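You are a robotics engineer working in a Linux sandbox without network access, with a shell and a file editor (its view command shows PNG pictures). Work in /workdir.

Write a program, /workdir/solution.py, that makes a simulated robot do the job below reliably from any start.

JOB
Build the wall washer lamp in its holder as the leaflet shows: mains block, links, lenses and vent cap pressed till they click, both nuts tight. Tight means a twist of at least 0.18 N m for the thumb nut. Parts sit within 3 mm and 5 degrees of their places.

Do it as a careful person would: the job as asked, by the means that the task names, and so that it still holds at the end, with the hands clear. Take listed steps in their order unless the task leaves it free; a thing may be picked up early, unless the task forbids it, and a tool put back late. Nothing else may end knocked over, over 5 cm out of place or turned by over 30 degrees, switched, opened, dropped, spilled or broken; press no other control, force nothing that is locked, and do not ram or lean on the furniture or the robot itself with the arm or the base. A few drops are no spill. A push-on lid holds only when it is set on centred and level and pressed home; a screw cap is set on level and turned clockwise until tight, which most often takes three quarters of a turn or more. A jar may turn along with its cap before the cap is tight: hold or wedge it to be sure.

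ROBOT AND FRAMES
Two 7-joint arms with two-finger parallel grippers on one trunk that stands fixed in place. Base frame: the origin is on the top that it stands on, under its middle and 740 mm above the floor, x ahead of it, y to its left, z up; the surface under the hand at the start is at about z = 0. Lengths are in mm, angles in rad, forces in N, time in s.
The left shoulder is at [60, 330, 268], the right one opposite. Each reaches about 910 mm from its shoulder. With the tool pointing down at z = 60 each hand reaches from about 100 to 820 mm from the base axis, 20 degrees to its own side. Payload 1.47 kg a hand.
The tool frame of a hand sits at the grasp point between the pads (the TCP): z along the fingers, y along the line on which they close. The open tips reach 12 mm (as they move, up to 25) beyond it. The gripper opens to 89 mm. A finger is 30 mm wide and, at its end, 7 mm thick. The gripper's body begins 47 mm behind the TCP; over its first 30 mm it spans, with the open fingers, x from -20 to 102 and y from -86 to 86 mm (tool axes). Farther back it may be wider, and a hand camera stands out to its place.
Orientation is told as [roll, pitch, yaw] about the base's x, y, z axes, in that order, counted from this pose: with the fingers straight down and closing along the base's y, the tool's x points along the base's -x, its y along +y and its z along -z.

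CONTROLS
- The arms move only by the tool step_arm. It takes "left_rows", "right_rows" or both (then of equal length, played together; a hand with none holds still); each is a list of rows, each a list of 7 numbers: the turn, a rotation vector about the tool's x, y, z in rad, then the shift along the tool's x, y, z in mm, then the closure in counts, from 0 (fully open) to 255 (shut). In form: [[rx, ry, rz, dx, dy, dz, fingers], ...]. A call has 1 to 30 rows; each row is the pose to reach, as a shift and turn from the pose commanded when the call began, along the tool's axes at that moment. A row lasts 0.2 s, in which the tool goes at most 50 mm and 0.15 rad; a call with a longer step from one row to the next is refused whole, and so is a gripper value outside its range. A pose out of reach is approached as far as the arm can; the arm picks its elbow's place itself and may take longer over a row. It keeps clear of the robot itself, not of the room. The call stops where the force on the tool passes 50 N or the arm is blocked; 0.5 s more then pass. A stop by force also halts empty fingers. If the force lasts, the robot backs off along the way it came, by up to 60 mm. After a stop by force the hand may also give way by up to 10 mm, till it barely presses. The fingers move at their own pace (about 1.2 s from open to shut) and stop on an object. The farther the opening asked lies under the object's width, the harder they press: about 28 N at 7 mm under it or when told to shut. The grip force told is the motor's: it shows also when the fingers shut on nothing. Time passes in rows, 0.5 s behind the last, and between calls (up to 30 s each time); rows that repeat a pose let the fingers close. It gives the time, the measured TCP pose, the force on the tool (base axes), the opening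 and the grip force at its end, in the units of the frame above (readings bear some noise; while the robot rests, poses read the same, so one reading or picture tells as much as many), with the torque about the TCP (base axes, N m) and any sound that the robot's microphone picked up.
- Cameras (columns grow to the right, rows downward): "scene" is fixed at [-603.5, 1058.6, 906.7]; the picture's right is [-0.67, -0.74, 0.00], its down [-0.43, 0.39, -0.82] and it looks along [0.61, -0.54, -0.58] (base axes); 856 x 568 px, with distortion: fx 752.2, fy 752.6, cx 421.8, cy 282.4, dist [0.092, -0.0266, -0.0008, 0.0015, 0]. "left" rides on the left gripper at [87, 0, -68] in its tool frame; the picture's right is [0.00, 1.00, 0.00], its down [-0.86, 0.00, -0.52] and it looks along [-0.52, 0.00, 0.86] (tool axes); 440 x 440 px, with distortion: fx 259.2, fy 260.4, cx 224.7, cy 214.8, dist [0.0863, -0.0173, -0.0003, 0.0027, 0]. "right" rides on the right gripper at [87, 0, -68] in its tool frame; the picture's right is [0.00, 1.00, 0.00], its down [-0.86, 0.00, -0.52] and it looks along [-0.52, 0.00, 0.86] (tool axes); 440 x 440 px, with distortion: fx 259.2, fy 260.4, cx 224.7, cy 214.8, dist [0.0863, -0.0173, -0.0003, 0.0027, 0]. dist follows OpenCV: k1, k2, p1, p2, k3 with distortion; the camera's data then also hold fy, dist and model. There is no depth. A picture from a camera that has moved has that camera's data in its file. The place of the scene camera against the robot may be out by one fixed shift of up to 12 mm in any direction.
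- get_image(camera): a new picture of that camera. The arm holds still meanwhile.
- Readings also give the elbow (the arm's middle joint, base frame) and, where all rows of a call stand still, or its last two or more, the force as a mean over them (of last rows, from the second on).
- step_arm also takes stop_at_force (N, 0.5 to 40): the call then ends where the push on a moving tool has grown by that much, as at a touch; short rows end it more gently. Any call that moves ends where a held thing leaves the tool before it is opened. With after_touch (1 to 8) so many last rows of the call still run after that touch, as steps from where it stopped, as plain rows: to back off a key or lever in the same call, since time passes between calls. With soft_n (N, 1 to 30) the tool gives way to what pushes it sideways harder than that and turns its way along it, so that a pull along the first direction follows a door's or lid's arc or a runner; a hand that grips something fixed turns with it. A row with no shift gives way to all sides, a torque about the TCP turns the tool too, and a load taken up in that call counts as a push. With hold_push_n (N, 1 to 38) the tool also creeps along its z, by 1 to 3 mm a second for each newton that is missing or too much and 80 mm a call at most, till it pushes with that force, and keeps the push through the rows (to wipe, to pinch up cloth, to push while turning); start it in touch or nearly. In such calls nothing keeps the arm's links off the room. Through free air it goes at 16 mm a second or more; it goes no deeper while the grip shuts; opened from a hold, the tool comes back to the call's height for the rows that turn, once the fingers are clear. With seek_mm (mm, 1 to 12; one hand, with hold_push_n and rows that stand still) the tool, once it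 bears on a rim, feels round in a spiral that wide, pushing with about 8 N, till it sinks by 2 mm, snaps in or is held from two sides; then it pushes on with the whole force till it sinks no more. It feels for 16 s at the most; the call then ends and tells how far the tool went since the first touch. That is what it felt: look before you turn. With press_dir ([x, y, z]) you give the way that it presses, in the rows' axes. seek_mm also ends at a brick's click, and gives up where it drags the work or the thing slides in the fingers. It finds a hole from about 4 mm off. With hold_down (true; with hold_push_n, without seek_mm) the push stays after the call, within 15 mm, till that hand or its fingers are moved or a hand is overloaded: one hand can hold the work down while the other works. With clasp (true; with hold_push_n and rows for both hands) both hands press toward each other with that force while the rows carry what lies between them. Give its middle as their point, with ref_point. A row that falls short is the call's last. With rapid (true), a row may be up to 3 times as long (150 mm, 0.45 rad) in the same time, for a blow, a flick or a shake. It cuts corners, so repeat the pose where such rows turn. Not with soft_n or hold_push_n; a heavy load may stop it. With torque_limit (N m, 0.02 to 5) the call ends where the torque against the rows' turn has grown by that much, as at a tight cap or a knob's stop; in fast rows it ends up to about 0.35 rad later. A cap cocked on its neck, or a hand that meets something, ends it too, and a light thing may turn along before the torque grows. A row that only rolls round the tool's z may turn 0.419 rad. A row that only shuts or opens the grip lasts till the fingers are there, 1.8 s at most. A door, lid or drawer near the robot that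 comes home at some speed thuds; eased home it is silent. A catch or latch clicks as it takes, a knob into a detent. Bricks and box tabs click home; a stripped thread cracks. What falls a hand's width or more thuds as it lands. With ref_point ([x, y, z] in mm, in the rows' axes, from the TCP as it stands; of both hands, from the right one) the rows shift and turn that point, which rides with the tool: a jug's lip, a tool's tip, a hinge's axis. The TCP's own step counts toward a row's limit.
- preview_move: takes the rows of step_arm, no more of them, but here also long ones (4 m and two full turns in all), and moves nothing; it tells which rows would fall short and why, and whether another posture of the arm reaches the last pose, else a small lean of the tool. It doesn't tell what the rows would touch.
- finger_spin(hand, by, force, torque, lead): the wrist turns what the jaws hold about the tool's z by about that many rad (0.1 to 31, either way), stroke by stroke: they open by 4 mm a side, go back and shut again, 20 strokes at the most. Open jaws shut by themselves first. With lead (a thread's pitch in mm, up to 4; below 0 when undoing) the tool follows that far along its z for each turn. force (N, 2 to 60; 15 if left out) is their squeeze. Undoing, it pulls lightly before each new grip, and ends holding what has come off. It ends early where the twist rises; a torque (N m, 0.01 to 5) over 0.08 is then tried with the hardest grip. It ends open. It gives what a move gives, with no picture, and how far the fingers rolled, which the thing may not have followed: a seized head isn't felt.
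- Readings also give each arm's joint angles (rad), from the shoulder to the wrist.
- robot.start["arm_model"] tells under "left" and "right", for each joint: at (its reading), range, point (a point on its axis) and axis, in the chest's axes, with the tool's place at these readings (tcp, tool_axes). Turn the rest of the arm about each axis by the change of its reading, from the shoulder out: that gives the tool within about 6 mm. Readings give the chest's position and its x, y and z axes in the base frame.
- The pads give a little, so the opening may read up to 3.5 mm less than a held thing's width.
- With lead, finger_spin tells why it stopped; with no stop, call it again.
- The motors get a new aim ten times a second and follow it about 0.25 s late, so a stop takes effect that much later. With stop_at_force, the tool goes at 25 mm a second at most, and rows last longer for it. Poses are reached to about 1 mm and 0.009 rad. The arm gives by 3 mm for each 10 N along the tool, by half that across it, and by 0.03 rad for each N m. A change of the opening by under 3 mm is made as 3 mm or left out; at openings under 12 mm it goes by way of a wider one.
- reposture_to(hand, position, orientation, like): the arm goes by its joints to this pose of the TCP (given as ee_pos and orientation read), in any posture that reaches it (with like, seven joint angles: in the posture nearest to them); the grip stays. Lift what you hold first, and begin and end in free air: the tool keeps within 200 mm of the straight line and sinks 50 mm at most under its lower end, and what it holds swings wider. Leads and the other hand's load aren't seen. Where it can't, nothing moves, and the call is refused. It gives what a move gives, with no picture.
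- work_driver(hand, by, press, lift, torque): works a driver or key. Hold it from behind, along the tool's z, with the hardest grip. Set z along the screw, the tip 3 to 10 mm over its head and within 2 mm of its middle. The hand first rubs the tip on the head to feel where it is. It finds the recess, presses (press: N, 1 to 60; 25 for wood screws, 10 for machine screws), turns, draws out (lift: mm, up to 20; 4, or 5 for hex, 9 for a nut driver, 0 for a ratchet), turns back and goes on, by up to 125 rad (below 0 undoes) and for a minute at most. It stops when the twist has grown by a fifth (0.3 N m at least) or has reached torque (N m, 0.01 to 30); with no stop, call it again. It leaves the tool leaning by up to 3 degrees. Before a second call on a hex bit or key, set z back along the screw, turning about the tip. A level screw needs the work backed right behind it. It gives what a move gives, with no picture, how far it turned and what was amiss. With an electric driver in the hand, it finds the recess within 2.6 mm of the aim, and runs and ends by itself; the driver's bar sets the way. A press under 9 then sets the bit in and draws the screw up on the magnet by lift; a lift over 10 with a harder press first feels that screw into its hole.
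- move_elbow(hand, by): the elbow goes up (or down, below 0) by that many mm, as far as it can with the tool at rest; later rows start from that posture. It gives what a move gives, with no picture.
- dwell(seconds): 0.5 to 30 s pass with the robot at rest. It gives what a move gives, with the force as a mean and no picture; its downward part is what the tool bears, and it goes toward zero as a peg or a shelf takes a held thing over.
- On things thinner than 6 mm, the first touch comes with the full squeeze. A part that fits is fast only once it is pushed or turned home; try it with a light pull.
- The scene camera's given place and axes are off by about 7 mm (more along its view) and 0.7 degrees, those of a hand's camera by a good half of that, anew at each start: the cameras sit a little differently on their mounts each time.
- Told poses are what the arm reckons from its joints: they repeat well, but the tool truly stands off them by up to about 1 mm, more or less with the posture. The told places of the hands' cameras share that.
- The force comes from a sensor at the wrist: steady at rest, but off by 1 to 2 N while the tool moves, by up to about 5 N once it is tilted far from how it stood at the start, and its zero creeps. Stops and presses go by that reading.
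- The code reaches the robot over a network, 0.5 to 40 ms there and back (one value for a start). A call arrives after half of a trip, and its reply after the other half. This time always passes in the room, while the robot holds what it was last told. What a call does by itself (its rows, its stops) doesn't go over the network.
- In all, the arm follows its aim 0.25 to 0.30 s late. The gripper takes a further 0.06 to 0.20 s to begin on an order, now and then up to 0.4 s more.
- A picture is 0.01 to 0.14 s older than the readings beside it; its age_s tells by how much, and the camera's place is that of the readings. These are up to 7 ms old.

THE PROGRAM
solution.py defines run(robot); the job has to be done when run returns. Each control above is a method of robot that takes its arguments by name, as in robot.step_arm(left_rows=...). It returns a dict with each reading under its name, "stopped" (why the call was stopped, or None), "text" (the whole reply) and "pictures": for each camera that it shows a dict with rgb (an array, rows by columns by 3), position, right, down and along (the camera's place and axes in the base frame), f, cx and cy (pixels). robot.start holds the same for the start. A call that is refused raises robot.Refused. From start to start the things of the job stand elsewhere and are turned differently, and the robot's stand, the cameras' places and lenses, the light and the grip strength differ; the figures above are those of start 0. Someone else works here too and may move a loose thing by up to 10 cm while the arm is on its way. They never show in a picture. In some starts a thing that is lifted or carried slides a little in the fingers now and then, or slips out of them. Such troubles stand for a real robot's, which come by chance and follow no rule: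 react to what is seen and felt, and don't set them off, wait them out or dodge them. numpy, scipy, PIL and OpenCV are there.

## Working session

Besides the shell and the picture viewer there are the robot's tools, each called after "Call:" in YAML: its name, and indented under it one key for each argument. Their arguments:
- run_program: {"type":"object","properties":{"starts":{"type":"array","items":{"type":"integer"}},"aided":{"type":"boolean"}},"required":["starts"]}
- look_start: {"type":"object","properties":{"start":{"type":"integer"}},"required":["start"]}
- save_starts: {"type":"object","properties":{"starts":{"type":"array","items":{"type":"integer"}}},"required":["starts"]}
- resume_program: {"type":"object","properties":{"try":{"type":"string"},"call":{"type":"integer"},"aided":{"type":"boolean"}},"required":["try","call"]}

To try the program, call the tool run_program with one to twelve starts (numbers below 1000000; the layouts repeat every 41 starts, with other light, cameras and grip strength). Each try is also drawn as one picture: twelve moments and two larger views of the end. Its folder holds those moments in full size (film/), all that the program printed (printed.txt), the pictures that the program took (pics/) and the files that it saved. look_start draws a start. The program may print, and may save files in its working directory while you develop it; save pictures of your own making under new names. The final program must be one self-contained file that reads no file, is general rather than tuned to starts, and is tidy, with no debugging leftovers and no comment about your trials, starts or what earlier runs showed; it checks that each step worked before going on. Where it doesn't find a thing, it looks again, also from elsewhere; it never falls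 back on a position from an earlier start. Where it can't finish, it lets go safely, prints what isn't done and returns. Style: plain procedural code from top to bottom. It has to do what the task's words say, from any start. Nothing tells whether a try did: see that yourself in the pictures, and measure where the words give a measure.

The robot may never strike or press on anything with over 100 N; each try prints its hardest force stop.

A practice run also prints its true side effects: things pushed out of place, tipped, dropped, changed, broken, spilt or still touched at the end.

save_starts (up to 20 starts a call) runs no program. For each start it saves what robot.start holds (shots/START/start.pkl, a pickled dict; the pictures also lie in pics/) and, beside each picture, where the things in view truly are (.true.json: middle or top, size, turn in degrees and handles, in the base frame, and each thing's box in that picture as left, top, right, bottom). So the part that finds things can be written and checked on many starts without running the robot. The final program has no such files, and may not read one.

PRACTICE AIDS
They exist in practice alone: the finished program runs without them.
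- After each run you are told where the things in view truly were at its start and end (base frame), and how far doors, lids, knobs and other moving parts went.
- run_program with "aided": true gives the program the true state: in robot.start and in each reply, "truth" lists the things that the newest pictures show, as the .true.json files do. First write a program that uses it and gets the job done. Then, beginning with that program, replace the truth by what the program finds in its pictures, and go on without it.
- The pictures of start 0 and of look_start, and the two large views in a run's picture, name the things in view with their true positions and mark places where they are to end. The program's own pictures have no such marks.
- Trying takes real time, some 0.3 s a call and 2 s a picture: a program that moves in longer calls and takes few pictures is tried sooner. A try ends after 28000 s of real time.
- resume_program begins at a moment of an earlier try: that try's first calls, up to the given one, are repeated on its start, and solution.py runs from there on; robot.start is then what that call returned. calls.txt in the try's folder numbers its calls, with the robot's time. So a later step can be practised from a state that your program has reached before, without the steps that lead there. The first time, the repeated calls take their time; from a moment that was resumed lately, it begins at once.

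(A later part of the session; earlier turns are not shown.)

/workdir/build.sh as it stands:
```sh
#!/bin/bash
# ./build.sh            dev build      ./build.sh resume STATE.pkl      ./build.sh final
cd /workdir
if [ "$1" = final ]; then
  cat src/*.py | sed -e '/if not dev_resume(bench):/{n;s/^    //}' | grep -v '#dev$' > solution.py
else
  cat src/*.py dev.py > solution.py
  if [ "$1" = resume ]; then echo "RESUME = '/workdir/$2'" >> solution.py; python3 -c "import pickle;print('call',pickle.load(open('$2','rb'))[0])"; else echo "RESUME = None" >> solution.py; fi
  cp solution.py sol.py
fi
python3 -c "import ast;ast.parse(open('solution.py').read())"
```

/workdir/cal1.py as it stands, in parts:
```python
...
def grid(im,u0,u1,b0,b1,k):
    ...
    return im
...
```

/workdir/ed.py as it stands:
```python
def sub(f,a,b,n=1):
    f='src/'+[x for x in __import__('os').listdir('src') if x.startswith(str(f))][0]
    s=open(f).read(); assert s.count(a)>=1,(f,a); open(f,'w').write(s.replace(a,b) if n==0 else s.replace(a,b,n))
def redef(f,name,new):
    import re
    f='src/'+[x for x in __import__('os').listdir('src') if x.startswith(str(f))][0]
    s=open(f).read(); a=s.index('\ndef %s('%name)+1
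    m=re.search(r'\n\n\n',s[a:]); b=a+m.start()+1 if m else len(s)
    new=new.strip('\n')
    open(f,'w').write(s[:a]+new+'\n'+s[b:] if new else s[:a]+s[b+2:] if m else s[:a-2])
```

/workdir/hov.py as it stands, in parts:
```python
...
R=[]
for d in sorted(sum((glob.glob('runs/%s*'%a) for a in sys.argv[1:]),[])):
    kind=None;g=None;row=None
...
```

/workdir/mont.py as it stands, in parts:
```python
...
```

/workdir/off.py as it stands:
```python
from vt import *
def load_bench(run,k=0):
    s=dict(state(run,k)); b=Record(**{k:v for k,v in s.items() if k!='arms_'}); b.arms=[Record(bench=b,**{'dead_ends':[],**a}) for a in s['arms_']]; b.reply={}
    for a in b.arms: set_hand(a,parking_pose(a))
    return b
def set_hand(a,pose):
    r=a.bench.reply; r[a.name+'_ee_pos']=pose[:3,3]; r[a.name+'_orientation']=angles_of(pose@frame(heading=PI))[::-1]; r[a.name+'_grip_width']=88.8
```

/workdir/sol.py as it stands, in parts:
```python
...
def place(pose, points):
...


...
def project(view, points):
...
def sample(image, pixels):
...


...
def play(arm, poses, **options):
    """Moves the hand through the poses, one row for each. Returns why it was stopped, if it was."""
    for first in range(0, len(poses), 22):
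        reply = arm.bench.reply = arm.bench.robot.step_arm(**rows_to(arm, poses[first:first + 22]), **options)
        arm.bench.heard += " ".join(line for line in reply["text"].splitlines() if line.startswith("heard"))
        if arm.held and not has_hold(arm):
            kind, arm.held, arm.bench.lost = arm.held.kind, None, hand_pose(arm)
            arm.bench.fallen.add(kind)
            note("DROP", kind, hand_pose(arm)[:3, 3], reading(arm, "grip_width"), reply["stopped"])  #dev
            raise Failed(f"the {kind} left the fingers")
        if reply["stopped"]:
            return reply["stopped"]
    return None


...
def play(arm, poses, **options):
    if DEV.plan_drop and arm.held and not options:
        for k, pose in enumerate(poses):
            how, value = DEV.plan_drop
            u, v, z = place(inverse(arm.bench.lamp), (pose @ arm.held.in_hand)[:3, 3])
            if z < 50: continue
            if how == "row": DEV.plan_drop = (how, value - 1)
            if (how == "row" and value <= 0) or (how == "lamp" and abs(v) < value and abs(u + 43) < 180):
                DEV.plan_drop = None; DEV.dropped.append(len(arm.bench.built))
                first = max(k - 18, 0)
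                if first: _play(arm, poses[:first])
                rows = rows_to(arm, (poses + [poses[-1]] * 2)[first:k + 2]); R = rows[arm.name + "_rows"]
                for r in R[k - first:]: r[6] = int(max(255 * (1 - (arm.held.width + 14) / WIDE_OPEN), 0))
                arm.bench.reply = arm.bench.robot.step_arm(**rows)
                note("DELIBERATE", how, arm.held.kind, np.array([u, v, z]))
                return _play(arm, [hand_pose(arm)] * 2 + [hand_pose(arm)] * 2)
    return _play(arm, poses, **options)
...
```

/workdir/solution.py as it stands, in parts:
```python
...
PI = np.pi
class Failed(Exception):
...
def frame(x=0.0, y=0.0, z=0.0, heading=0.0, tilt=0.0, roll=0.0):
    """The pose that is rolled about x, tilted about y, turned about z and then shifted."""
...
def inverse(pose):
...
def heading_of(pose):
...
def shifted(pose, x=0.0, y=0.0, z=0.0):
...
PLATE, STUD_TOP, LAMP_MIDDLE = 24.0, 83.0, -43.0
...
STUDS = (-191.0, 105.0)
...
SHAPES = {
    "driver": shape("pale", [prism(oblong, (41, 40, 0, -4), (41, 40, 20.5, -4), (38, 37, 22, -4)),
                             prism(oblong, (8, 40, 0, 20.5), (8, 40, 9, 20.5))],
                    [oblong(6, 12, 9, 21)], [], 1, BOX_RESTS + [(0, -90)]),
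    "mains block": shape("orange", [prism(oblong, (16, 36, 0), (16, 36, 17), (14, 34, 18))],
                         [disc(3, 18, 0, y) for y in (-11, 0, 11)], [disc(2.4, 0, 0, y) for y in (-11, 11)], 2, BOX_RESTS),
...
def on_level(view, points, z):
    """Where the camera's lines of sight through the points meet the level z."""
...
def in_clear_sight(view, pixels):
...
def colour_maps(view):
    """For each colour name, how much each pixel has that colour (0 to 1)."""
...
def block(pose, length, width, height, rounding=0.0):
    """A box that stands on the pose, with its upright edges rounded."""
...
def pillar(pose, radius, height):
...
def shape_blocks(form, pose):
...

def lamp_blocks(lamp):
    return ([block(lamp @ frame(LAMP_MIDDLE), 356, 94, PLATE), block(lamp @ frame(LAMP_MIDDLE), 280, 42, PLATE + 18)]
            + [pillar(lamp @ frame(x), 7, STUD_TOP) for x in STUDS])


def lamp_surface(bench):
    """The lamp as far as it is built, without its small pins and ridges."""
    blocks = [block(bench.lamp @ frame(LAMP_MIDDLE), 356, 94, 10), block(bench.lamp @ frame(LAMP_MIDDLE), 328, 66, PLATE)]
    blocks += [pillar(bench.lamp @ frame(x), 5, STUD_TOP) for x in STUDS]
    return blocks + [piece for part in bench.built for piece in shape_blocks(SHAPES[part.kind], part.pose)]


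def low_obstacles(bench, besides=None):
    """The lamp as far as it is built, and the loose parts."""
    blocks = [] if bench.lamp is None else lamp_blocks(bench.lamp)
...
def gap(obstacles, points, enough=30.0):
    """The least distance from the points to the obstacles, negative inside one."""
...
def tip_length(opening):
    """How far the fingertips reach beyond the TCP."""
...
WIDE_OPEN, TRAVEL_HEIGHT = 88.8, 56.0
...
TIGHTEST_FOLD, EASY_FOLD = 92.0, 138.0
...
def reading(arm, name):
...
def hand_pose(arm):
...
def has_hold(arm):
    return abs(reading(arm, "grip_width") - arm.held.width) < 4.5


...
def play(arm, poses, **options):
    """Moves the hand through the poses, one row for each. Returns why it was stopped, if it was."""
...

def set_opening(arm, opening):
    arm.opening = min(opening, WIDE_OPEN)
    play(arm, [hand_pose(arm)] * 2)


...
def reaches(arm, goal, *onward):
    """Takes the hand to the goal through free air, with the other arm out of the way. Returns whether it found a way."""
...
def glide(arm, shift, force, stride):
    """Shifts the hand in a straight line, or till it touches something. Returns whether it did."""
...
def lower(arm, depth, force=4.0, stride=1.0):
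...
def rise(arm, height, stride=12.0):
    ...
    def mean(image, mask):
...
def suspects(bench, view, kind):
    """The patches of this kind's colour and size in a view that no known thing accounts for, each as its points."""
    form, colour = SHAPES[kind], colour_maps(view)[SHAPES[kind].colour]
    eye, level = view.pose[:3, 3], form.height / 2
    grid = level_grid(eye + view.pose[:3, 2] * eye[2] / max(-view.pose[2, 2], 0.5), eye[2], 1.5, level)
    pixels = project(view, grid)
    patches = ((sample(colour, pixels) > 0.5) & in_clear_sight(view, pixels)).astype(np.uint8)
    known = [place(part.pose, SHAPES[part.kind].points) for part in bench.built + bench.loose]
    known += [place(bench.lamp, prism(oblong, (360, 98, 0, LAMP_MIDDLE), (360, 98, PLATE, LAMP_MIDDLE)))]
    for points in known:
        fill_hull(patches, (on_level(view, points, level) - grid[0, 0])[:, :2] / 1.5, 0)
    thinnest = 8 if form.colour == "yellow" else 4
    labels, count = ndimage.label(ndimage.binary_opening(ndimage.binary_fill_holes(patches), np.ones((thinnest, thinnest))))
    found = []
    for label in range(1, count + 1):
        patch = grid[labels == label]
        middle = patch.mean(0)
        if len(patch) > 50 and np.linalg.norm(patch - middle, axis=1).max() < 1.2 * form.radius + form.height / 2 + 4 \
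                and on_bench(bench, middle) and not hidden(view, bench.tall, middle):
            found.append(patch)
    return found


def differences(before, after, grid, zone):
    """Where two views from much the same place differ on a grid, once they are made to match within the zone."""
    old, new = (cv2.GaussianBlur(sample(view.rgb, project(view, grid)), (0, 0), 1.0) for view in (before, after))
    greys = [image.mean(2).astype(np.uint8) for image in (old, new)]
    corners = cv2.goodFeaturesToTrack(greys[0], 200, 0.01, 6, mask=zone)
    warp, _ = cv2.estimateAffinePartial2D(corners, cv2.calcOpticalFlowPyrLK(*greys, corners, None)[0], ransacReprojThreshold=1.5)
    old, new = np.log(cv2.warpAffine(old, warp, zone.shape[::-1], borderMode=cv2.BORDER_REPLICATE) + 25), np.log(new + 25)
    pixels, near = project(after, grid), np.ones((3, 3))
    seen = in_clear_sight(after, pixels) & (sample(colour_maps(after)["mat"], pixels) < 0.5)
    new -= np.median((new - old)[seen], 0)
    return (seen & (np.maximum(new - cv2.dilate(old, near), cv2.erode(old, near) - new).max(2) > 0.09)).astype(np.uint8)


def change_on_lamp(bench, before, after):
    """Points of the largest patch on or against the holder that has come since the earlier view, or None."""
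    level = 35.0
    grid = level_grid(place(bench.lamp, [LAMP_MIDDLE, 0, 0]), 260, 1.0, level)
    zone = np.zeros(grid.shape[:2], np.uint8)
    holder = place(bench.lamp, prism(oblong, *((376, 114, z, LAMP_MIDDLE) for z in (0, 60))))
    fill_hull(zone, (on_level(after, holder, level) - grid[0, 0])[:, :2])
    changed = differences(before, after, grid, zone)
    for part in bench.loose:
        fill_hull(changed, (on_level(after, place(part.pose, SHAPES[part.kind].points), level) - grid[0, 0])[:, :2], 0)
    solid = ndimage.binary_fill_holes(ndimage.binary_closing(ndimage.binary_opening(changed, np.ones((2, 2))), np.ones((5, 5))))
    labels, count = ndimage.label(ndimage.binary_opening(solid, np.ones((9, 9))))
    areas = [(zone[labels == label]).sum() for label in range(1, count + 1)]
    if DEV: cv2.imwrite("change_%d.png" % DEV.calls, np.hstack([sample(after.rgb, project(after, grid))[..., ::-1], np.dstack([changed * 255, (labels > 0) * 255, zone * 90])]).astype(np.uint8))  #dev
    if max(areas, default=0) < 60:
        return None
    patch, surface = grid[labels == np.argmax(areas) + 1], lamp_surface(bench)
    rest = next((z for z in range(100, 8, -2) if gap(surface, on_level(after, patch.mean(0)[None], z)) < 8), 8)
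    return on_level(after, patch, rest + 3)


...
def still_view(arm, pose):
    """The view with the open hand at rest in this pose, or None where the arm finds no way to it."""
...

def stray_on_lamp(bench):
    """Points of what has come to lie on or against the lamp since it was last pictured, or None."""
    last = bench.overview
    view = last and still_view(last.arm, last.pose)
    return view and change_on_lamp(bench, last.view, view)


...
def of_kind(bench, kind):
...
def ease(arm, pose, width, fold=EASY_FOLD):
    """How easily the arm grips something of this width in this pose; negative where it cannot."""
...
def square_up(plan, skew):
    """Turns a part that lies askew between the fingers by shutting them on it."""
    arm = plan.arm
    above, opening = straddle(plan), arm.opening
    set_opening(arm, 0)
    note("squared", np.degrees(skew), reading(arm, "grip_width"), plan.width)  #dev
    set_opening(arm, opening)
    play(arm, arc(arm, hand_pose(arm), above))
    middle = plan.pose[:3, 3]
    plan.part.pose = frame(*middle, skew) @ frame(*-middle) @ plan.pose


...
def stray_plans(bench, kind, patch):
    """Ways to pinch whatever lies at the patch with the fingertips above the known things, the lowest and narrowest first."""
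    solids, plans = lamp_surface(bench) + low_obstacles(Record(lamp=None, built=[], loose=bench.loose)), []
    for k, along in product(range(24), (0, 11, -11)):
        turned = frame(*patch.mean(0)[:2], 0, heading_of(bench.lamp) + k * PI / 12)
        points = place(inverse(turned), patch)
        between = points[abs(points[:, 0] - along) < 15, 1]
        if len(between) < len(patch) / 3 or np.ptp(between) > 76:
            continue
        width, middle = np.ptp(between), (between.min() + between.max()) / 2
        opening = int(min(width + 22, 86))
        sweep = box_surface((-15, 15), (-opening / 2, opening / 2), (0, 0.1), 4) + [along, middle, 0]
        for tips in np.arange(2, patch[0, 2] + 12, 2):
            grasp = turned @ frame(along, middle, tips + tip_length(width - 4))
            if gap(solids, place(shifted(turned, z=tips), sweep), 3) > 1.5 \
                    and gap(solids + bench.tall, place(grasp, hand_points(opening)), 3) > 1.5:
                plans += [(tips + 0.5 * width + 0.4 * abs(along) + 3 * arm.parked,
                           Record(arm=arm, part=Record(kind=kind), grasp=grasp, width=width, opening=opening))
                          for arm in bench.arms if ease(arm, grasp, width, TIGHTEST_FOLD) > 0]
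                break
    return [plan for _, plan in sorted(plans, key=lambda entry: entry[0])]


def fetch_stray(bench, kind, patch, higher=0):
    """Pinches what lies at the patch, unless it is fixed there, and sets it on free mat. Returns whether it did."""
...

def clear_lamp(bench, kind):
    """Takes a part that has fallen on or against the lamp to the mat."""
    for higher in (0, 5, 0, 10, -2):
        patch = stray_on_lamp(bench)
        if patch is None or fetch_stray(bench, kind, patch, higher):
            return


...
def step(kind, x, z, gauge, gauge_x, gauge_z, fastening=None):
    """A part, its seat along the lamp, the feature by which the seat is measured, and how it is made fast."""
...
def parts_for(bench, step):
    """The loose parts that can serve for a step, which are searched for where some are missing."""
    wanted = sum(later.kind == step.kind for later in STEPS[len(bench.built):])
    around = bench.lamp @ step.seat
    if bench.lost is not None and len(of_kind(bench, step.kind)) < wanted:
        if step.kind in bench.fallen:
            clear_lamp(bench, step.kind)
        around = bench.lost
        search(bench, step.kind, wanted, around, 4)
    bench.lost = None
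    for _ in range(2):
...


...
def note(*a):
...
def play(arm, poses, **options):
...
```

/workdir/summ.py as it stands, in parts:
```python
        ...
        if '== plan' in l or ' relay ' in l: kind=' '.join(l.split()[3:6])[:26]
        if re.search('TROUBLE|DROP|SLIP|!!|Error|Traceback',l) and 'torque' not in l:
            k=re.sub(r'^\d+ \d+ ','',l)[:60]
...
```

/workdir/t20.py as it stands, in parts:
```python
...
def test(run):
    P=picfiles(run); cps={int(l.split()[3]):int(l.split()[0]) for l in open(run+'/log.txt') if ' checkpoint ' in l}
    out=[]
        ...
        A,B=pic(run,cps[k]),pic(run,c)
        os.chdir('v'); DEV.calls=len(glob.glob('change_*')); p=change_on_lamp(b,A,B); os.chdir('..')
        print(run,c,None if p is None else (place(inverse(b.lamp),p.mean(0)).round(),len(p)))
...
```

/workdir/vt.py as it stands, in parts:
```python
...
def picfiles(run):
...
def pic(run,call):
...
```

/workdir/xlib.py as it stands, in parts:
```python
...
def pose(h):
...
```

Call:
run_program:
  starts: [14,16,20,21]
  aided: true

```text
start 14: the program ran to its end; ended at 3474 s after 2269 calls; force stops 0; side effects: none; picture: runs/032_start14/film.png
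truly, at the start (base frame, mm): led driver middle [407.0, 409.0, 11.0], turned -92.0 degrees; led module middle [280.0, 295.0, 7.0], turned -96.0 degrees; reflector middle [408.0, -222.0, 10.0], turned 94.0 degrees; led module middle [447.0, 478.0, 7.0], turned 179.0 degrees; reflector middle [351.0, -459.0, 10.0], turned 157.0 degrees; led module middle [326.0, 422.0, 7.0], turned 143.0 degrees; reflector middle [202.0, -233.0, 10.0], turned -136.0 degrees; lamp cover middle [441.0, -3.0, 26.0], turned -85.0 degrees; mains block middle [97.0, 88.0, 9.0], turned 174.0 degrees; bridge link middle [375.0, 537.0, 7.0], turned 129.0 degrees; bridge link middle [264.0, 231.0, 7.0], turned -109.0 degrees; collimator lens middle [270.0, -348.0, 8.0], turned -160.0 degrees; bridge link middle [294.0, 356.0, 7.0], turned 127.0 degrees; collimator lens middle [185.0, -1.0, 8.0], turned 130.0 degrees; thumb nut middle [293.0, -245.0, 9.0], turned -65.0 degrees; thumb nut middle [361.0, -290.0, 9.0], turned 72.0 degrees
truly, at the end (base frame, mm): led driver middle [284.0, 81.0, 35.0], turned -90.0 degrees; led module middle [284.0, 20.0, 31.0], turned -89.0 degrees; reflector middle [285.0, 20.0, 43.0], turned 162.0 degrees; led module middle [284.0, -42.0, 31.0], turned 90.0 degrees; reflector middle [284.0, -42.0, 43.0], turned -89.0 degrees; led module middle [285.0, -104.0, 31.0], turned 90.0 degrees; reflector middle [285.0, -103.0, 43.0], turned -55.0 degrees; lamp cover middle [407.0, 32.0, 23.0], turned -95.0 degrees; mains block middle [285.0, 125.0, 33.0], turned 90.0 degrees; bridge link middle [285.0, 51.0, 40.0], turned 90.0 degrees; collimator lens middle [285.0, -103.0, 57.0], turned -116.0 degrees; bridge link middle [284.0, -73.0, 40.0], turned -90.0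 degrees; collimator lens middle [285.0, 20.0, 57.0], turned 179.0 degrees; bridge link middle [285.0, -11.0, 40.0], turned 90.0 degrees; collimator lens middle [284.0, -42.0, 57.0], turned 108.0 degrees; thumb nut middle [293.0, -245.0, 9.0], turned -65.0 degrees
Stopped: the cover is not where it was. Not built in: cover, nut, nut, vent cap.

start 16: the program ran to its end; ended at 2174 s after 1367 calls; force stops 0; side effects: none; picture: runs/032_start16/film.png
truly, at the start (base frame, mm): led driver middle [150.0, 253.0, 11.0], turned -63.0 degrees; led module middle [236.0, 339.0, 7.0], turned 60.0 degrees; reflector middle [238.0, -324.0, 10.0], turned 48.0 degrees; led module middle [409.0, 314.0, 7.0], turned 19.0 degrees; reflector middle [400.0, -399.0, 10.0], turned 132.0 degrees; led module middle [540.0, 334.0, 7.0], turned 15.0 degrees; reflector middle [139.0, 5.0, 10.0], turned 14.0 degrees; lamp cover middle [447.0, -10.0, 26.0], turned -93.0 degrees; mains block middle [447.0, 197.0, 9.0], turned -168.0 degrees; bridge link middle [219.0, 243.0, 7.0], turned 168.0 degrees; collimator lens middle [340.0, -302.0, 8.0], turned -173.0 degrees; bridge link middle [259.0, 228.0, 7.0], turned -154.0 degrees; collimator lens middle [484.0, -221.0, 8.0], turned -47.0 degrees; bridge link middle [270.0, 536.0, 7.0], turned -50.0 degrees; collimator lens middle [402.0, -298.0, 8.0], turned 15.0 degrees; thumb nut middle [157.0, -209.0, 9.0], turned -117.0 degrees
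truly, at the end (base frame, mm): lamp cover middle [285.0, 6.0, 49.0], turned -90.0 degrees; collimator lens middle [286.0, -41.0, 57.0], turned -121.0 degrees; collimator lens middle [286.0, -105.0, 57.0], turned 41.0 degrees; collimator lens middle [285.0, 20.0, 57.0], turned 104.0 degrees; thumb nut middle [286.0, 149.0, 75.0], turned 106.0 degrees; thumb nut middle [285.0, -147.0, 75.0], turned -119.0 degrees; vent cap middle [285.0, 92.0, 74.0], turned -153.0 degrees
The lamp is built.

start 20: the program ran to its end; ended at 2277 s after 1444 calls; force stops 1, the hardest at 50 N; side effects: none; picture: runs/032_start20/film.png
truly, at the start (base frame, mm): led driver middle [161.0, -92.0, 11.0], turned 28.0 degrees; led module middle [352.0, 73.0, 7.0], turned 109.0 degrees; reflector middle [164.0, -495.0, 10.0], turned -145.0 degrees; led module middle [256.0, 209.0, 7.0], turned 4.0 degrees; reflector middle [473.0, -417.0, 10.0], turned 155.0 degrees; led module middle [488.0, 190.0, 7.0], turned 50.0 degrees; reflector middle [257.0, -649.0, 10.0], turned -125.0 degrees; lamp cover middle [423.0, -190.0, 26.0], turned -85.0 degrees; mains block middle [151.0, -30.0, 9.0], turned 94.0 degrees; bridge link middle [257.0, 41.0, 7.0], turned -1.0 degrees; collimator lens middle [158.0, -270.0, 8.0], turned -151.0 degrees; bridge link middle [422.0, 22.0, 7.0], turned -177.0 degrees; collimator lens middle [430.0, -508.0, 8.0], turned -41.0 degrees; bridge link middle [279.0, 143.0, 7.0], turned -24.0 degrees; collimator lens middle [266.0, -574.0, 8.0], turned -145.0 degrees; thumb nut middle [408.0, -613.0, 9.0], turned -38.0 degrees
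truly, at the end (base frame, mm): lamp cover middle [285.0, -196.0, 49.0], turned -90.0 degrees; collimator lens middle [286.0, -305.0, 57.0], turned -152.0 degrees; collimator lens middle [286.0, -242.0, 57.0], turned -29.0 degrees; collimator lens middle [285.0, -179.0, 57.0], turned 84.0 degrees; thumb nut middle [285.0, -51.0, 75.0], turned 81.0 degrees; thumb nut middle [285.0, -347.0, 75.0], turned -125.0 degrees; vent cap middle [286.0, -110.0, 74.0], turned -133.0 degrees
The lamp is built.

start 21: the program ran to its end; ended at 1128 s after 750 calls; force stops 0; side effects: none; picture: runs/032_start21/film.png
truly, at the start (base frame, mm): led driver middle [184.0, 445.0, 11.0], turned 139.0 degrees; led module middle [172.0, 534.0, 7.0], turned -46.0 degrees; reflector middle [599.0, -195.0, 10.0], turned 91.0 degrees; led module middle [382.0, 334.0, 7.0], turned 40.0 degrees; reflector middle [426.0, -428.0, 10.0], turned -144.0 degrees; led module middle [350.0, 550.0, 7.0], turned -73.0 degrees; reflector middle [87.0, 123.0, 10.0], turned -65.0 degrees; lamp cover middle [438.0, 100.0, 26.0], turned -85.0 degrees; mains block middle [231.0, 373.0, 9.0], turned 107.0 degrees; bridge link middle [186.0, 103.0, 7.0], turned -129.0 degrees; collimator lens middle [249.0, -255.0, 8.0], turned -3.0 degrees; bridge link middle [317.0, 344.0, 7.0], turned -90.0 degrees; collimator lens middle [314.0, -339.0, 8.0], turned -77.0 degrees; bridge link middle [471.0, 381.0, 7.0], turned 172.0 degrees; collimator lens middle [306.0, -203.0, 8.0], turned -92.0 degrees; thumb nut middle [389.0, -101.0, 9.0], turned 49.0 degrees
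truly, at the end (base frame, mm): led driver middle [286.0, 181.0, 35.0], turned -90.0 degrees; led module middle [285.0, 120.0, 31.0], turned 90.0 degrees; reflector middle [599.0, -195.0, 10.0], turned 91.0 degrees; led module middle [285.0, 57.0, 31.0], turned -90.0 degrees; reflector middle [426.0, -428.0, 10.0], turned -144.0 degrees; led module middle [285.0, -5.0, 31.0], turned 90.0 degrees; reflector middle [87.0, 123.0, 10.0], turned -65.0 degrees; lamp cover middle [438.0, 100.0, 26.0], turned -85.0 degrees; mains block middle [285.0, 225.0, 33.0], turned 89.0 degrees; bridge link middle [239.0, 60.0, 13.0], turned -99.0 degrees; collimator lens middle [249.0, -255.0, 8.0], turned -3.0 degrees; bridge link middle [285.0, 151.0, 40.0], turned 90.0 degrees; collimator lens middle [314.0, -339.0, 8.0], turned -77.0 degrees; bridge link middle [285.0, 89.0, 40.0], turned 91.0 degrees; collimator lens middle [306.0, -203.0, 8.0], turned -92.0 degrees; thumb nut middle [389.0, -101.0, 9.0], turned 49.0 degrees
Stopped: no link is to be seen. Not built in: link, reflector, reflector, reflector, lens, lens, lens, cover, nut, nut, vent cap.
```

```bash
cd /workdir && cat > dsum.py <<'EOF'
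# drop episodes: python3 dsum.py 032 [v]
import sys,glob,re
for d in sorted(glob.glob('runs/%s*'%sys.argv[1])):
    L=open(d+'/log.txt').read().splitlines(); print('##',d[5:],'built',sum(' check ' in l for l in L),L[-1]); on=False; out=[]
    def flush():
        global out
        if out:
            o=[]
            for w in out:
                if o and o[-1][0]==w: o[-1][1]+=1
                else: o.append([w,1])
            print('  ',' > '.join(w+('*%d'%n if n>1 else '') for w,n in o)[:int(sys.argv[2]) if len(sys.argv)>2 else 420])
        out=[]
    for l in L:
        w=l.split(); t=re.sub(r' +',' ',' '.join(w[2:])); t=re.sub(r'(\d)\.\d*',r'\1',t)
        if len(w)<3: print(l); continue
        if w[2]=='DELIBERATE' or (w[2]=='DROP' and not on): on=True; out.append(w[0]+' '+t[:60].replace('DELIBERATE ',''))
        elif w[2]=='check': 
            if on: out.append('OK %s'%w[0]+(' SLIP' if 'SLIP' in l else ''))
            flush(); on=False
        elif w[2]=='TROUBLE' and 'left the fingers' not in l: out.append('!'+t[8:52].replace('the ',''))
        elif w[2]=='!!' and 'torque' not in l and 'left the tool' not in l and 'thud' not in l: out.append(w[0]+' !!'+t[14:110])
        elif on and w[2]=='stray': out.append(t.split('|')[0].replace(' ]',']').replace('[ ','['))
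        elif on and w[2]=='pinch': out.append('pinch '+' '.join(t.split()[-3:]))
        elif on and w[2] in('turn','relay','search','undo'): out.append(w[2])
        elif on and w[2]=='slide': out.append('slide')
        elif 'Traceback' in l or 'Error' in l: out.append(l)
    flush()
EOF
python3 dsum.py 032
```

```text
## 032_start14 built 14 2269 3474 end real 2010
   336 lamp link [-133 17 86] > search > OK 390
   641 lamp reflector [ 65 -13 64] > search > turn*2 > OK 757
   914 lamp cover [-55 10 95] > stray cover [46 -10 75] 665 120  > pinch -0 19 0 > search > !cover is not where it was > search*3 > !cover is not where it was > search*2 > !cover is not where it was > search*7 > !cover is not where it was > stray cover [50 -21 71] 667 120  > pinch -0 14 0 > stray cover [96 -22 33] 654 6  > pinch 0 38 0 > stray cover [74 -20 69] 788 70  > pinch -0 22 0 > stray cover [90 -22 41] 686 6  > 
## 032_start16 built 18 1367 2174 end real 1336
   244 lamp red module [-130 28 86 ] > stray red module [-89 61 11] 2186 32  > pinch 0 46 41 > OK 311
   429 lamp link [-208 -32 86] > stray link [-251 -41 11] 537 99  > pinch 0 20 13 > OK 496
   !link lies otherwise than it seemed
   908 lamp lens [21 14 78] > stray lens [-10 72 11] 1105 102  > pinch 0 37 37 > OK 967
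   993 row lens [139 161 61] > search > turn*2 > stray lens [216 157 8] 579 117  > pinch -0 39 37 > !lens is not where it was > OK 1088
## 032_start20 built 18 1444 2277 end real 1481
   103 lamp driver [-125 -27 56] > search > turn > OK 177
   !mains block has been moved > !mains block is not where it was
   275 row red module [-315 66 61 ] > search > OK 331
   409 lamp blue module [33 44 71 ] > stray blue module [8 51 19] 1896 35  > 419 !! stopped in row 1 (right hand): the force on the tool passed its limit at 50 N (the readings are > pinch 7 61 50 > OK 467
   652 lamp reflector [ 2 11 64 ] > search > relay > turn > !reflector lies otherwise than it seemed > turn*2 > !no room for fingers at reflector > turn > !no room for fingers at reflector > turn > 776 !! stopped in row 2 (right hand): the arm was blocked (arm near the robot's body); the commanded p > !go stopped in row 2 (right hand): arm wa > OK 818
   910 lamp lens [-58 3 80] > stray lens [-13 78 11] 1135 33  > pinch 0 38 38 > OK 964
   990 lamp lens [15 25 78 ] > search > !lens lies otherwise than it seemed > turn*2 > stray lens [-223 229 8] 584 112  > pinch 0 39 38 > !lens is not where it was > OK 1095
   !left hand has no free way*3 > !go None [-3 30 37]
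## 032_start21 built 7 750 1128 end real 714
   224 row red module [-457 -69 57 ] > search > OK 268
   445 lamp link [ -5 -40 61] > !link is not where it was > stray link [-9 -45 19] 514 30  > pinch 7 26 0 > stray link [-8 -45 19] 528 30  > pinch 2 27 0 > stray link [-5 -45 19] 510 34  > pinch 8 25 0 > stray link [-5 -45 19] 518 34  > pinch -0 25 0 > stray link [-5 -45 19] 514 34  > pinch 9 25 0 > search*49 > !FINAL no link is to be seen
```

```bash
cd /workdir && grep -v "preview\|search\|straighten" runs/032_start21/log.txt | sed -n '/445 .*DELIB/,$p' | head -24 | cut -c1-230; python3 - <<'EOF'
from vt import *
run='runs/032_start21'; P=picfiles(run); cs=[c for c in sorted(P) if 445<c<480]; print(cs)
ims=[]
for c in cs[:3]:
    v=pic(run,c); p=project(v,np.array([239,60,13.])); k=4 if v.pose[2,3]>250 else 2
    M=np.array([[k,0,220-k*p[0]],[0,k,220-k*p[1]]]); ims.append(cv2.warpAffine(v.rgb[:,:,::-1].clip(0,255).astype(np.uint8),M,(440,440),flags=cv2.INTER_CUBIC))
cv2.imwrite('v/a.png',np.hstack(ims))
EOF
```

```text
445 616 DELIBERATE lamp link [ -5.63 -40.13  61.59]
446 618 DROP link [255.7  49.   92.1] 7.00 None
446 618 TROUBLE the link left the fingers
446 618 == plan link left [ 224.28 -112.75] 60
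455 634 gauge post 0.93 [-1.07 -0.5   0.  ] 
458 637 identify link ((0 0.14) (180 0.28) (90 0.35) (90 0.36))
458 637 looked link [ 224.28 -112.75] () (0.36)
458 637 TROUBLE the link is not where it was
462 642 stray link [ -9.04 -45.15  19.  ] 514 30 | T bridge link [239.0, 65.0] yaw -103.0 tilt 0 z [6.0, 20.0]
468 653 pinch [ -8.77 -56.01  44.3 ] 90.00 7.30 26.35 0.00
474 659 stray link [ -8.34 -45.2   19.  ] 528 30 | T bridge link [239.0, 64.0] yaw -102.0 tilt 0 z [6.0, 20.0]
479 670 pinch [ -8.77 -57.11  44.3 ] 90.00 2.33 27.40 0.00
485 676 stray link [ -5.49 -45.65  19.  ] 510 34 | T bridge link [238.0, 61.0] yaw -99.0 tilt 0 z [6.0, 20.0]
491 688 pinch [ -4.57 -57.01  45.4 ] 90.00 8.37 25.29 0.00
497 694 stray link [ -5.36 -45.81  19.  ] 518 34 | T bridge link [238.0, 61.0] yaw -99.0 tilt 0 z [6.0, 20.0]
502 704 pinch [ -5.67 -56.41  46.3 ] 90.00 -0.73 25.29 0.00
508 710 stray link [ -5.33 -45.69  19.  ] 514 34 | T bridge link [238.0, 61.0] yaw -99.0 tilt 0 z [6.0, 20.0]
514 721 pinch [ -5.97 -56.81  44.5 ] 90.00 9.47 25.29 0.00
746 1123 TROUBLE FINAL no link is to be seen
750 1128 end real 714
[455, 458, 462, 474]
```

View /workdir/v/a.png

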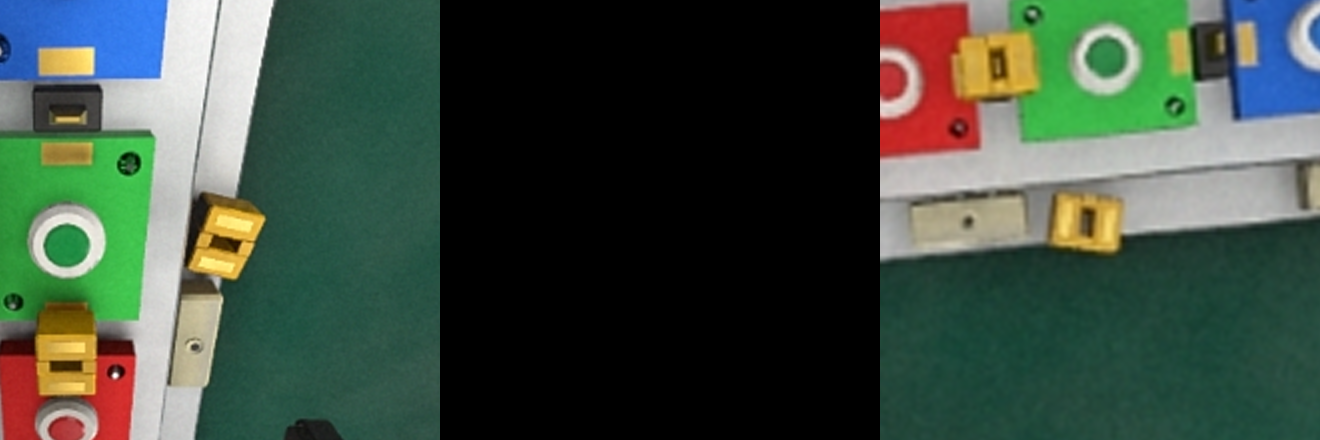

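```bash
cd /workdir && grep -v "preview\|straighten" runs/032_start14/log.txt | sed -n '/914 .*DELIB/,$p' | head -12 | cut -c1-230; python3 - <<'EOF'
from vt import *
run='runs/032_start14'; P=picfiles(run); cs=[c for c in sorted(P) if 914<c<960]; print(cs)
ch=sorted(glob.glob(run+'/change_*'),key=lambda f:int(f.split('_')[-1][:-4])); print(ch[2:8])
ims=[pic(run,c).rgb[:,:,::-1].clip(0,255).astype(np.uint8) for c in (cs[0],cs[1],int(ch[-1].split('_')[-1][:-4]))]
cv2.imwrite('v/a.png',np.hstack(ims))
EOF
```

```text
914 1227 DELIBERATE lamp cover [-55.11  10.76  95.31]
915 1228 DROP cover [285.6   0.3 133.4] 49.60 None
915 1228 TROUBLE the cover left the fingers
919 1231 stray cover [ 46.22 -10.51  75.  ] 665 120 | T lamp cover [407.0, 32.0] yaw -95.0 tilt 178 z [-9.0, 54.0]
924 1242 pinch [47.29 -8.95 92.5 ] 165.00 -0.53 19.61 0.00
936 1260 search cover 1 1 ()
936 1260 == plan cover left [407.96  31.19] 65
939 1263 gauge stud 0.95 [-0.36 -0.1   0.  ] 
942 1266 gauge stud 0.96 [-0.28 -1.74  0.  ] 
945 1268 looked cover [407.96  31.19] () (0.11)
945 1268 TROUBLE the cover is not where it was
959 1295 search cover 0 1 ()
[919, 930, 936, 939, 942, 945, 953, 959]
['runs/032_start14/change_919.png', 'runs/032_start14/change_930.png', 'runs/032_start14/change_953.png', 'runs/032_start14/change_981.png', 'runs/032_start14/change_1008.png', 'runs/032_start14/change_1056.png']
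```

View /workdir/v/a.png

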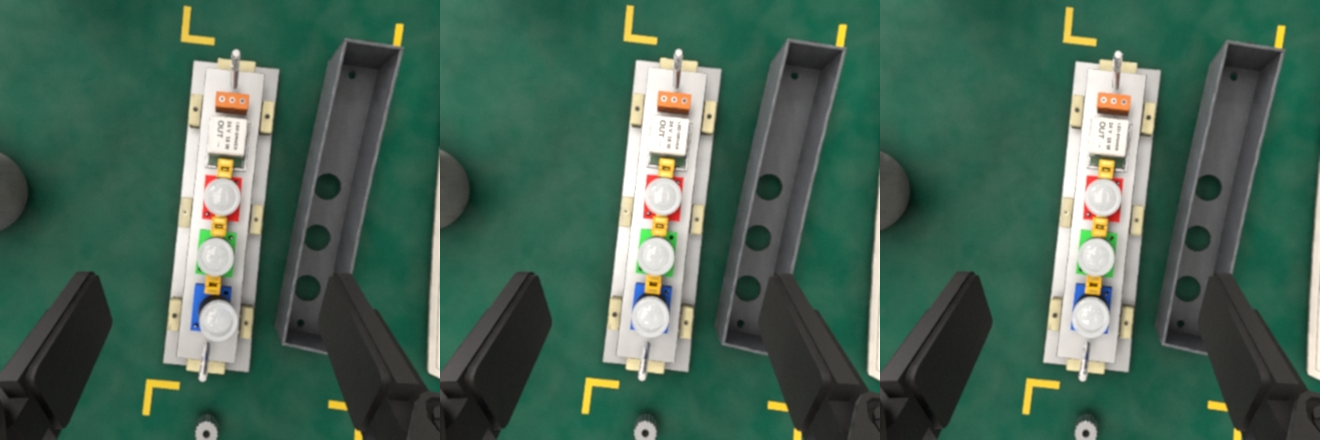

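```bash
cd /workdir && python3 - <<'EOF'
from vt import *
out=[]
for run,k in (('runs/032_start21',0),('runs/032_start16',0),('runs/031_start10',0)):
    c=[int(l.split()[0]) for l in open(run+'/log.txt') if ' checkpoint 0' in l][0]
    v=pic(run,c); L=v.arm['lamp']
    u,w=np.meshgrid(np.arange(-240,150,1/3.),np.arange(-60,60,1/3.)); G=place(L,np.dstack([u,w,np.full(u.shape,20.)]))
    im=sample(v.rgb,project(v,G))[:,:,::-1].astype(np.uint8).copy()
    def rect(x,y,l,wd): cv2.rectangle(im,(int((x-l/2+240)*3),int((y-wd/2+60)*3)),(int((x+l/2+240)*3),int((y+wd/2+60)*3)),(0,0,255),1)
    for x in (-156,-43,70):
        for y in (-40,40): rect(x,y,36,12)
    for x in (-214,128): rect(x,0,12,42)
    out.append(im)
cv2.imwrite('v/a.png',np.vstack(out))
EOF
```

```text
(no output)
```

View /workdir/v/a.png

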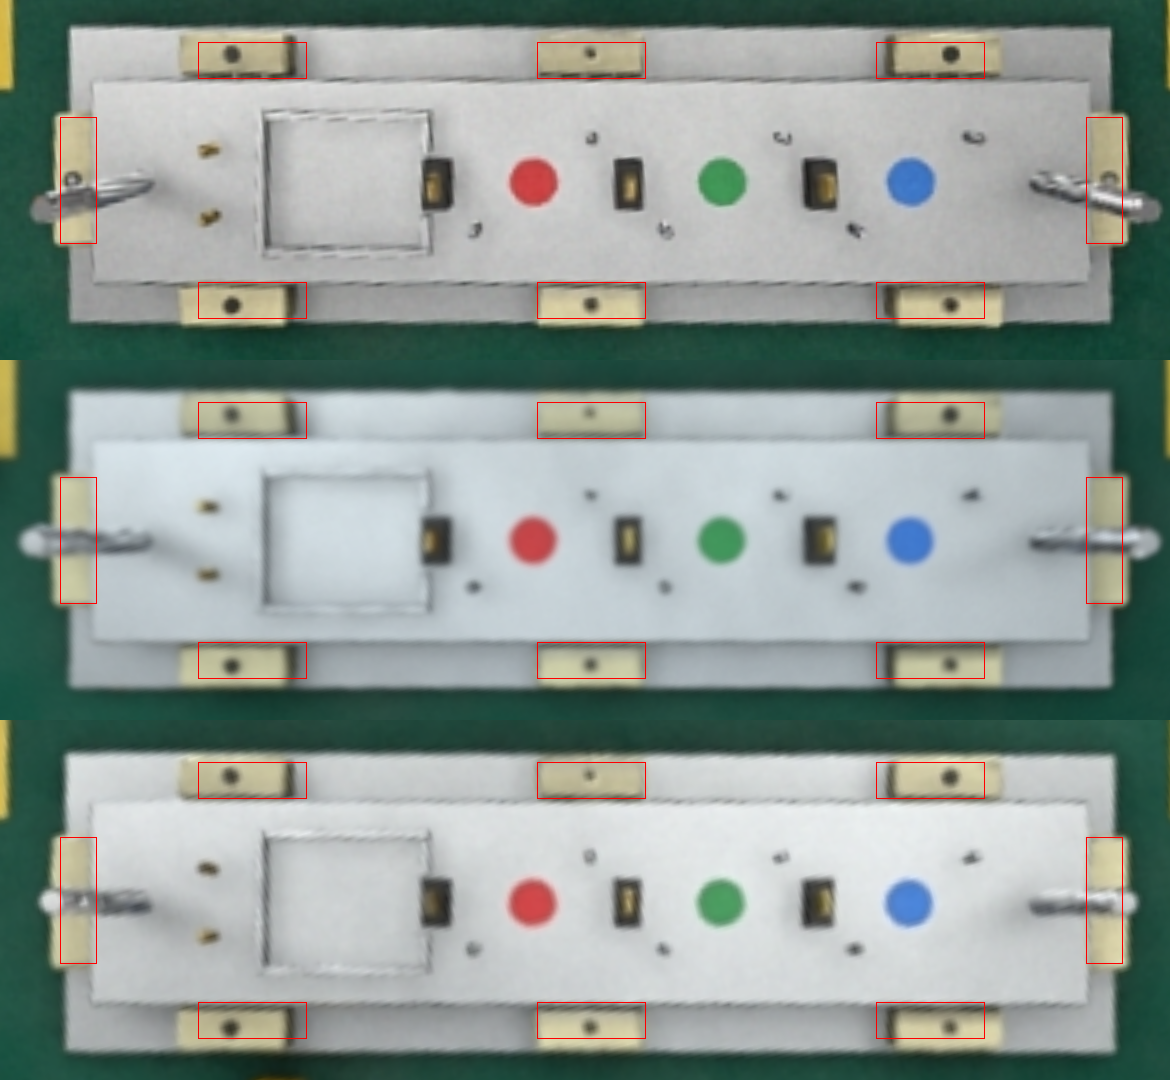

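```bash
cd /workdir && cat > e1.py <<'EOF'
from ed import *
redef(3,"lamp_blocks",'''
def lamp_blocks(lamp):
    middle = lamp @ frame(LAMP_MIDDLE)
    return ([block(middle, 358, 96, PLATE), block(middle, 360, 102, 6), block(middle, 280, 42, PLATE + 18)]
            + [pillar(lamp @ frame(x), 7, STUD_TOP) for x in STUDS])
''')
redef(3,"lamp_surface",'''
def lamp_surface(bench):
    """The holder with its stops and the lamp as far as it is built, without its small pins and ridges."""
    middle = bench.lamp @ frame(LAMP_MIDDLE)
    blocks = [block(middle, 360, 102, 6), block(middle, 328, 66, PLATE), block(middle, 358, 42, 20)]
    blocks += [block(middle @ frame(x), 36, 96, 20) for x in (-119, 0, 119)]
    blocks += [pillar(bench.lamp @ frame(x), 5, STUD_TOP) for x in STUDS]
    return blocks + [piece for part in bench.built for piece in shape_blocks(SHAPES[part.kind], part.pose)]
''')
sub(5,"(360, 98, 0, LAMP_MIDDLE), (360, 98, PLATE, LAMP_MIDDLE)","(363, 105, 0, LAMP_MIDDLE), (361, 99, PLATE, LAMP_MIDDLE)")
sub(5,"""    seen = in_clear_sight(after, pixels) & (sample(colour_maps(after)["mat"], pixels) < 0.5)
    new -= np.median((new - old)[seen], 0)
    return (seen & (np.maximum(new - cv2.dilate(old, near), cv2.erode(old, near) - new).max(2) > 0.09)).astype(np.uint8)
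""","""    seen, solid = in_clear_sight(after, pixels), sample(colour_maps(after)["mat"], pixels) < 0.5
    new -= np.median((new - old)[seen & solid], 0).clip(*np.median((new - old)[seen], 0) + [[-0.05], [0.05]])
    change = np.maximum(new - cv2.dilate(old, near), cv2.erode(old, near) - new).max(2)
    return (seen & solid & (change > 0.09)).astype(np.uint8)
""")
sub(5,"def change_on_lamp(","def changes_on_lamp(")
sub(5,'''"""Points of the largest patch on or against the holder that has come since the earlier view, or None."""''','''"""The patches on or against the holder that have come since the earlier view, largest first, each as its points."""''')
sub(5,"""    areas = [(zone[labels == label]).sum() for label in range(1, count + 1)]
""","")
sub(5,"""    if max(areas, default=0) < 60:
        return None
    patch, surface = grid[labels == np.argmax(areas) + 1], lamp_surface(bench)
    rest = next((z for z in range(100, 8, -2) if gap(surface, on_level(after, patch.mean(0)[None], z)) < 8), 8)
    return on_level(after, patch, rest + 3)
""","""    patches, surface = [], lamp_surface(bench)
    for label in range(1, count + 1):
        if zone[labels == label].sum() > 60:
            patch = grid[labels == label]
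            rest = next((z for z in range(100, 8, -2) if gap(surface, on_level(after, patch.mean(0)[None], z)) < 8), 8)
            patches.append(on_level(after, patch, rest + 3))
    return sorted(patches, key=len, reverse=True)
""")
redef(6,"stray_on_lamp",'''
def strays_on_lamp(bench):
    """The patches that have come to lie on or against the lamp since it was last pictured."""
    last = bench.overview
    view = last and still_view(last.arm, last.pose)
    return changes_on_lamp(bench, last.view, view) if view else []
''')
sub(7,"product(range(24), (0, 11, -11))","product(range(24), (0, 11, -11, 17, -17))")
sub(7,"""    set_opening(arm, 0)
    width = reading(arm, "grip_width")
    note("pinch\"""","""    set_opening(arm, 0, soft_n=8)
    width = reading(arm, "grip_width")
    note("pinch\"""")
redef(4,"set_opening",'''
def set_opening(arm, opening, **options):
    arm.opening = min(opening, WIDE_OPEN)
    play(arm, [hand_pose(arm)] * 2, **options)
''')
redef(7,"clear_lamp",'''
def drag_stray(bench, patch):
    """Rests the shut fingertips on what lies at the patch and draws it off the side of the lamp."""
    across = place(inverse(bench.lamp), patch.mean(0))[1]
    shift = bench.lamp[:3, 1] * np.copysign(max(80 - abs(across), 25), across)
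    for arm, turn in product(sorted(bench.arms, key=lambda arm: arm.parked), (0, PI)):
        touch, arm.opening = frame(*patch.mean(0), heading_of(bench.lamp) + turn) @ frame(z=tip_length(0)), 0
        if ease(arm, touch, 0, TIGHTEST_FOLD) > 0 and reaches(arm, shifted(touch, z=50), touch, shifted(touch, *shift)):
            lower(arm, 55, 4, 2.5)
            stopped = glide(arm, shift, 10, 3)
            note("drag", across, hand_pose(arm)[:3, 3] - touch[:3, 3], stopped)  #dev
            rise(arm, 45)
            return


def clear_lamp(bench, kind):
    """Takes what has fallen on or against the lamp to the mat, trying several heights of grip."""
    for attempt, higher in enumerate((0, 5, -2, 0, 10, -2, 0)):
        patches = strays_on_lamp(bench)
        if not patches:
            return
        patch = patches[attempt % len(patches)]
        if not fetch_stray(bench, kind, patch, higher) and higher < 0:
            drag_stray(bench, patch)
''')
sub(8,"""    if bench.lost is not None and len(of_kind(bench, step.kind)) < wanted:
        if step.kind in bench.fallen:""","""    if bench.lost is not None:
        if step.kind in bench.fallen:""")
EOF
python3 e1.py && ./build.sh && sed -i 's/p=change_on_lamp(b,A,B)/p=(changes_on_lamp(b,A,B)+[None])[0]/' t20.py && python3 t20.py | head -7 && echo 'DEV.drop_p, DEV.drop_lamp, DEV.drop_max, DEV.drop_kinds = 0.45, 0.75, 8, [k for k in HANDLING if k != "cover"]' >> solution.py
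```

```text
runs/031_start35 697 None
runs/031_start35 707 None
runs/031_start35 717 None
runs/030_start17 852 None
runs/030_start17 865 None
runs/030_start34 348 (array([-283.,   35.,   11.]), 2133)
runs/030_start34 351 (array([-283.,   35.,   11.]), 2138)
```

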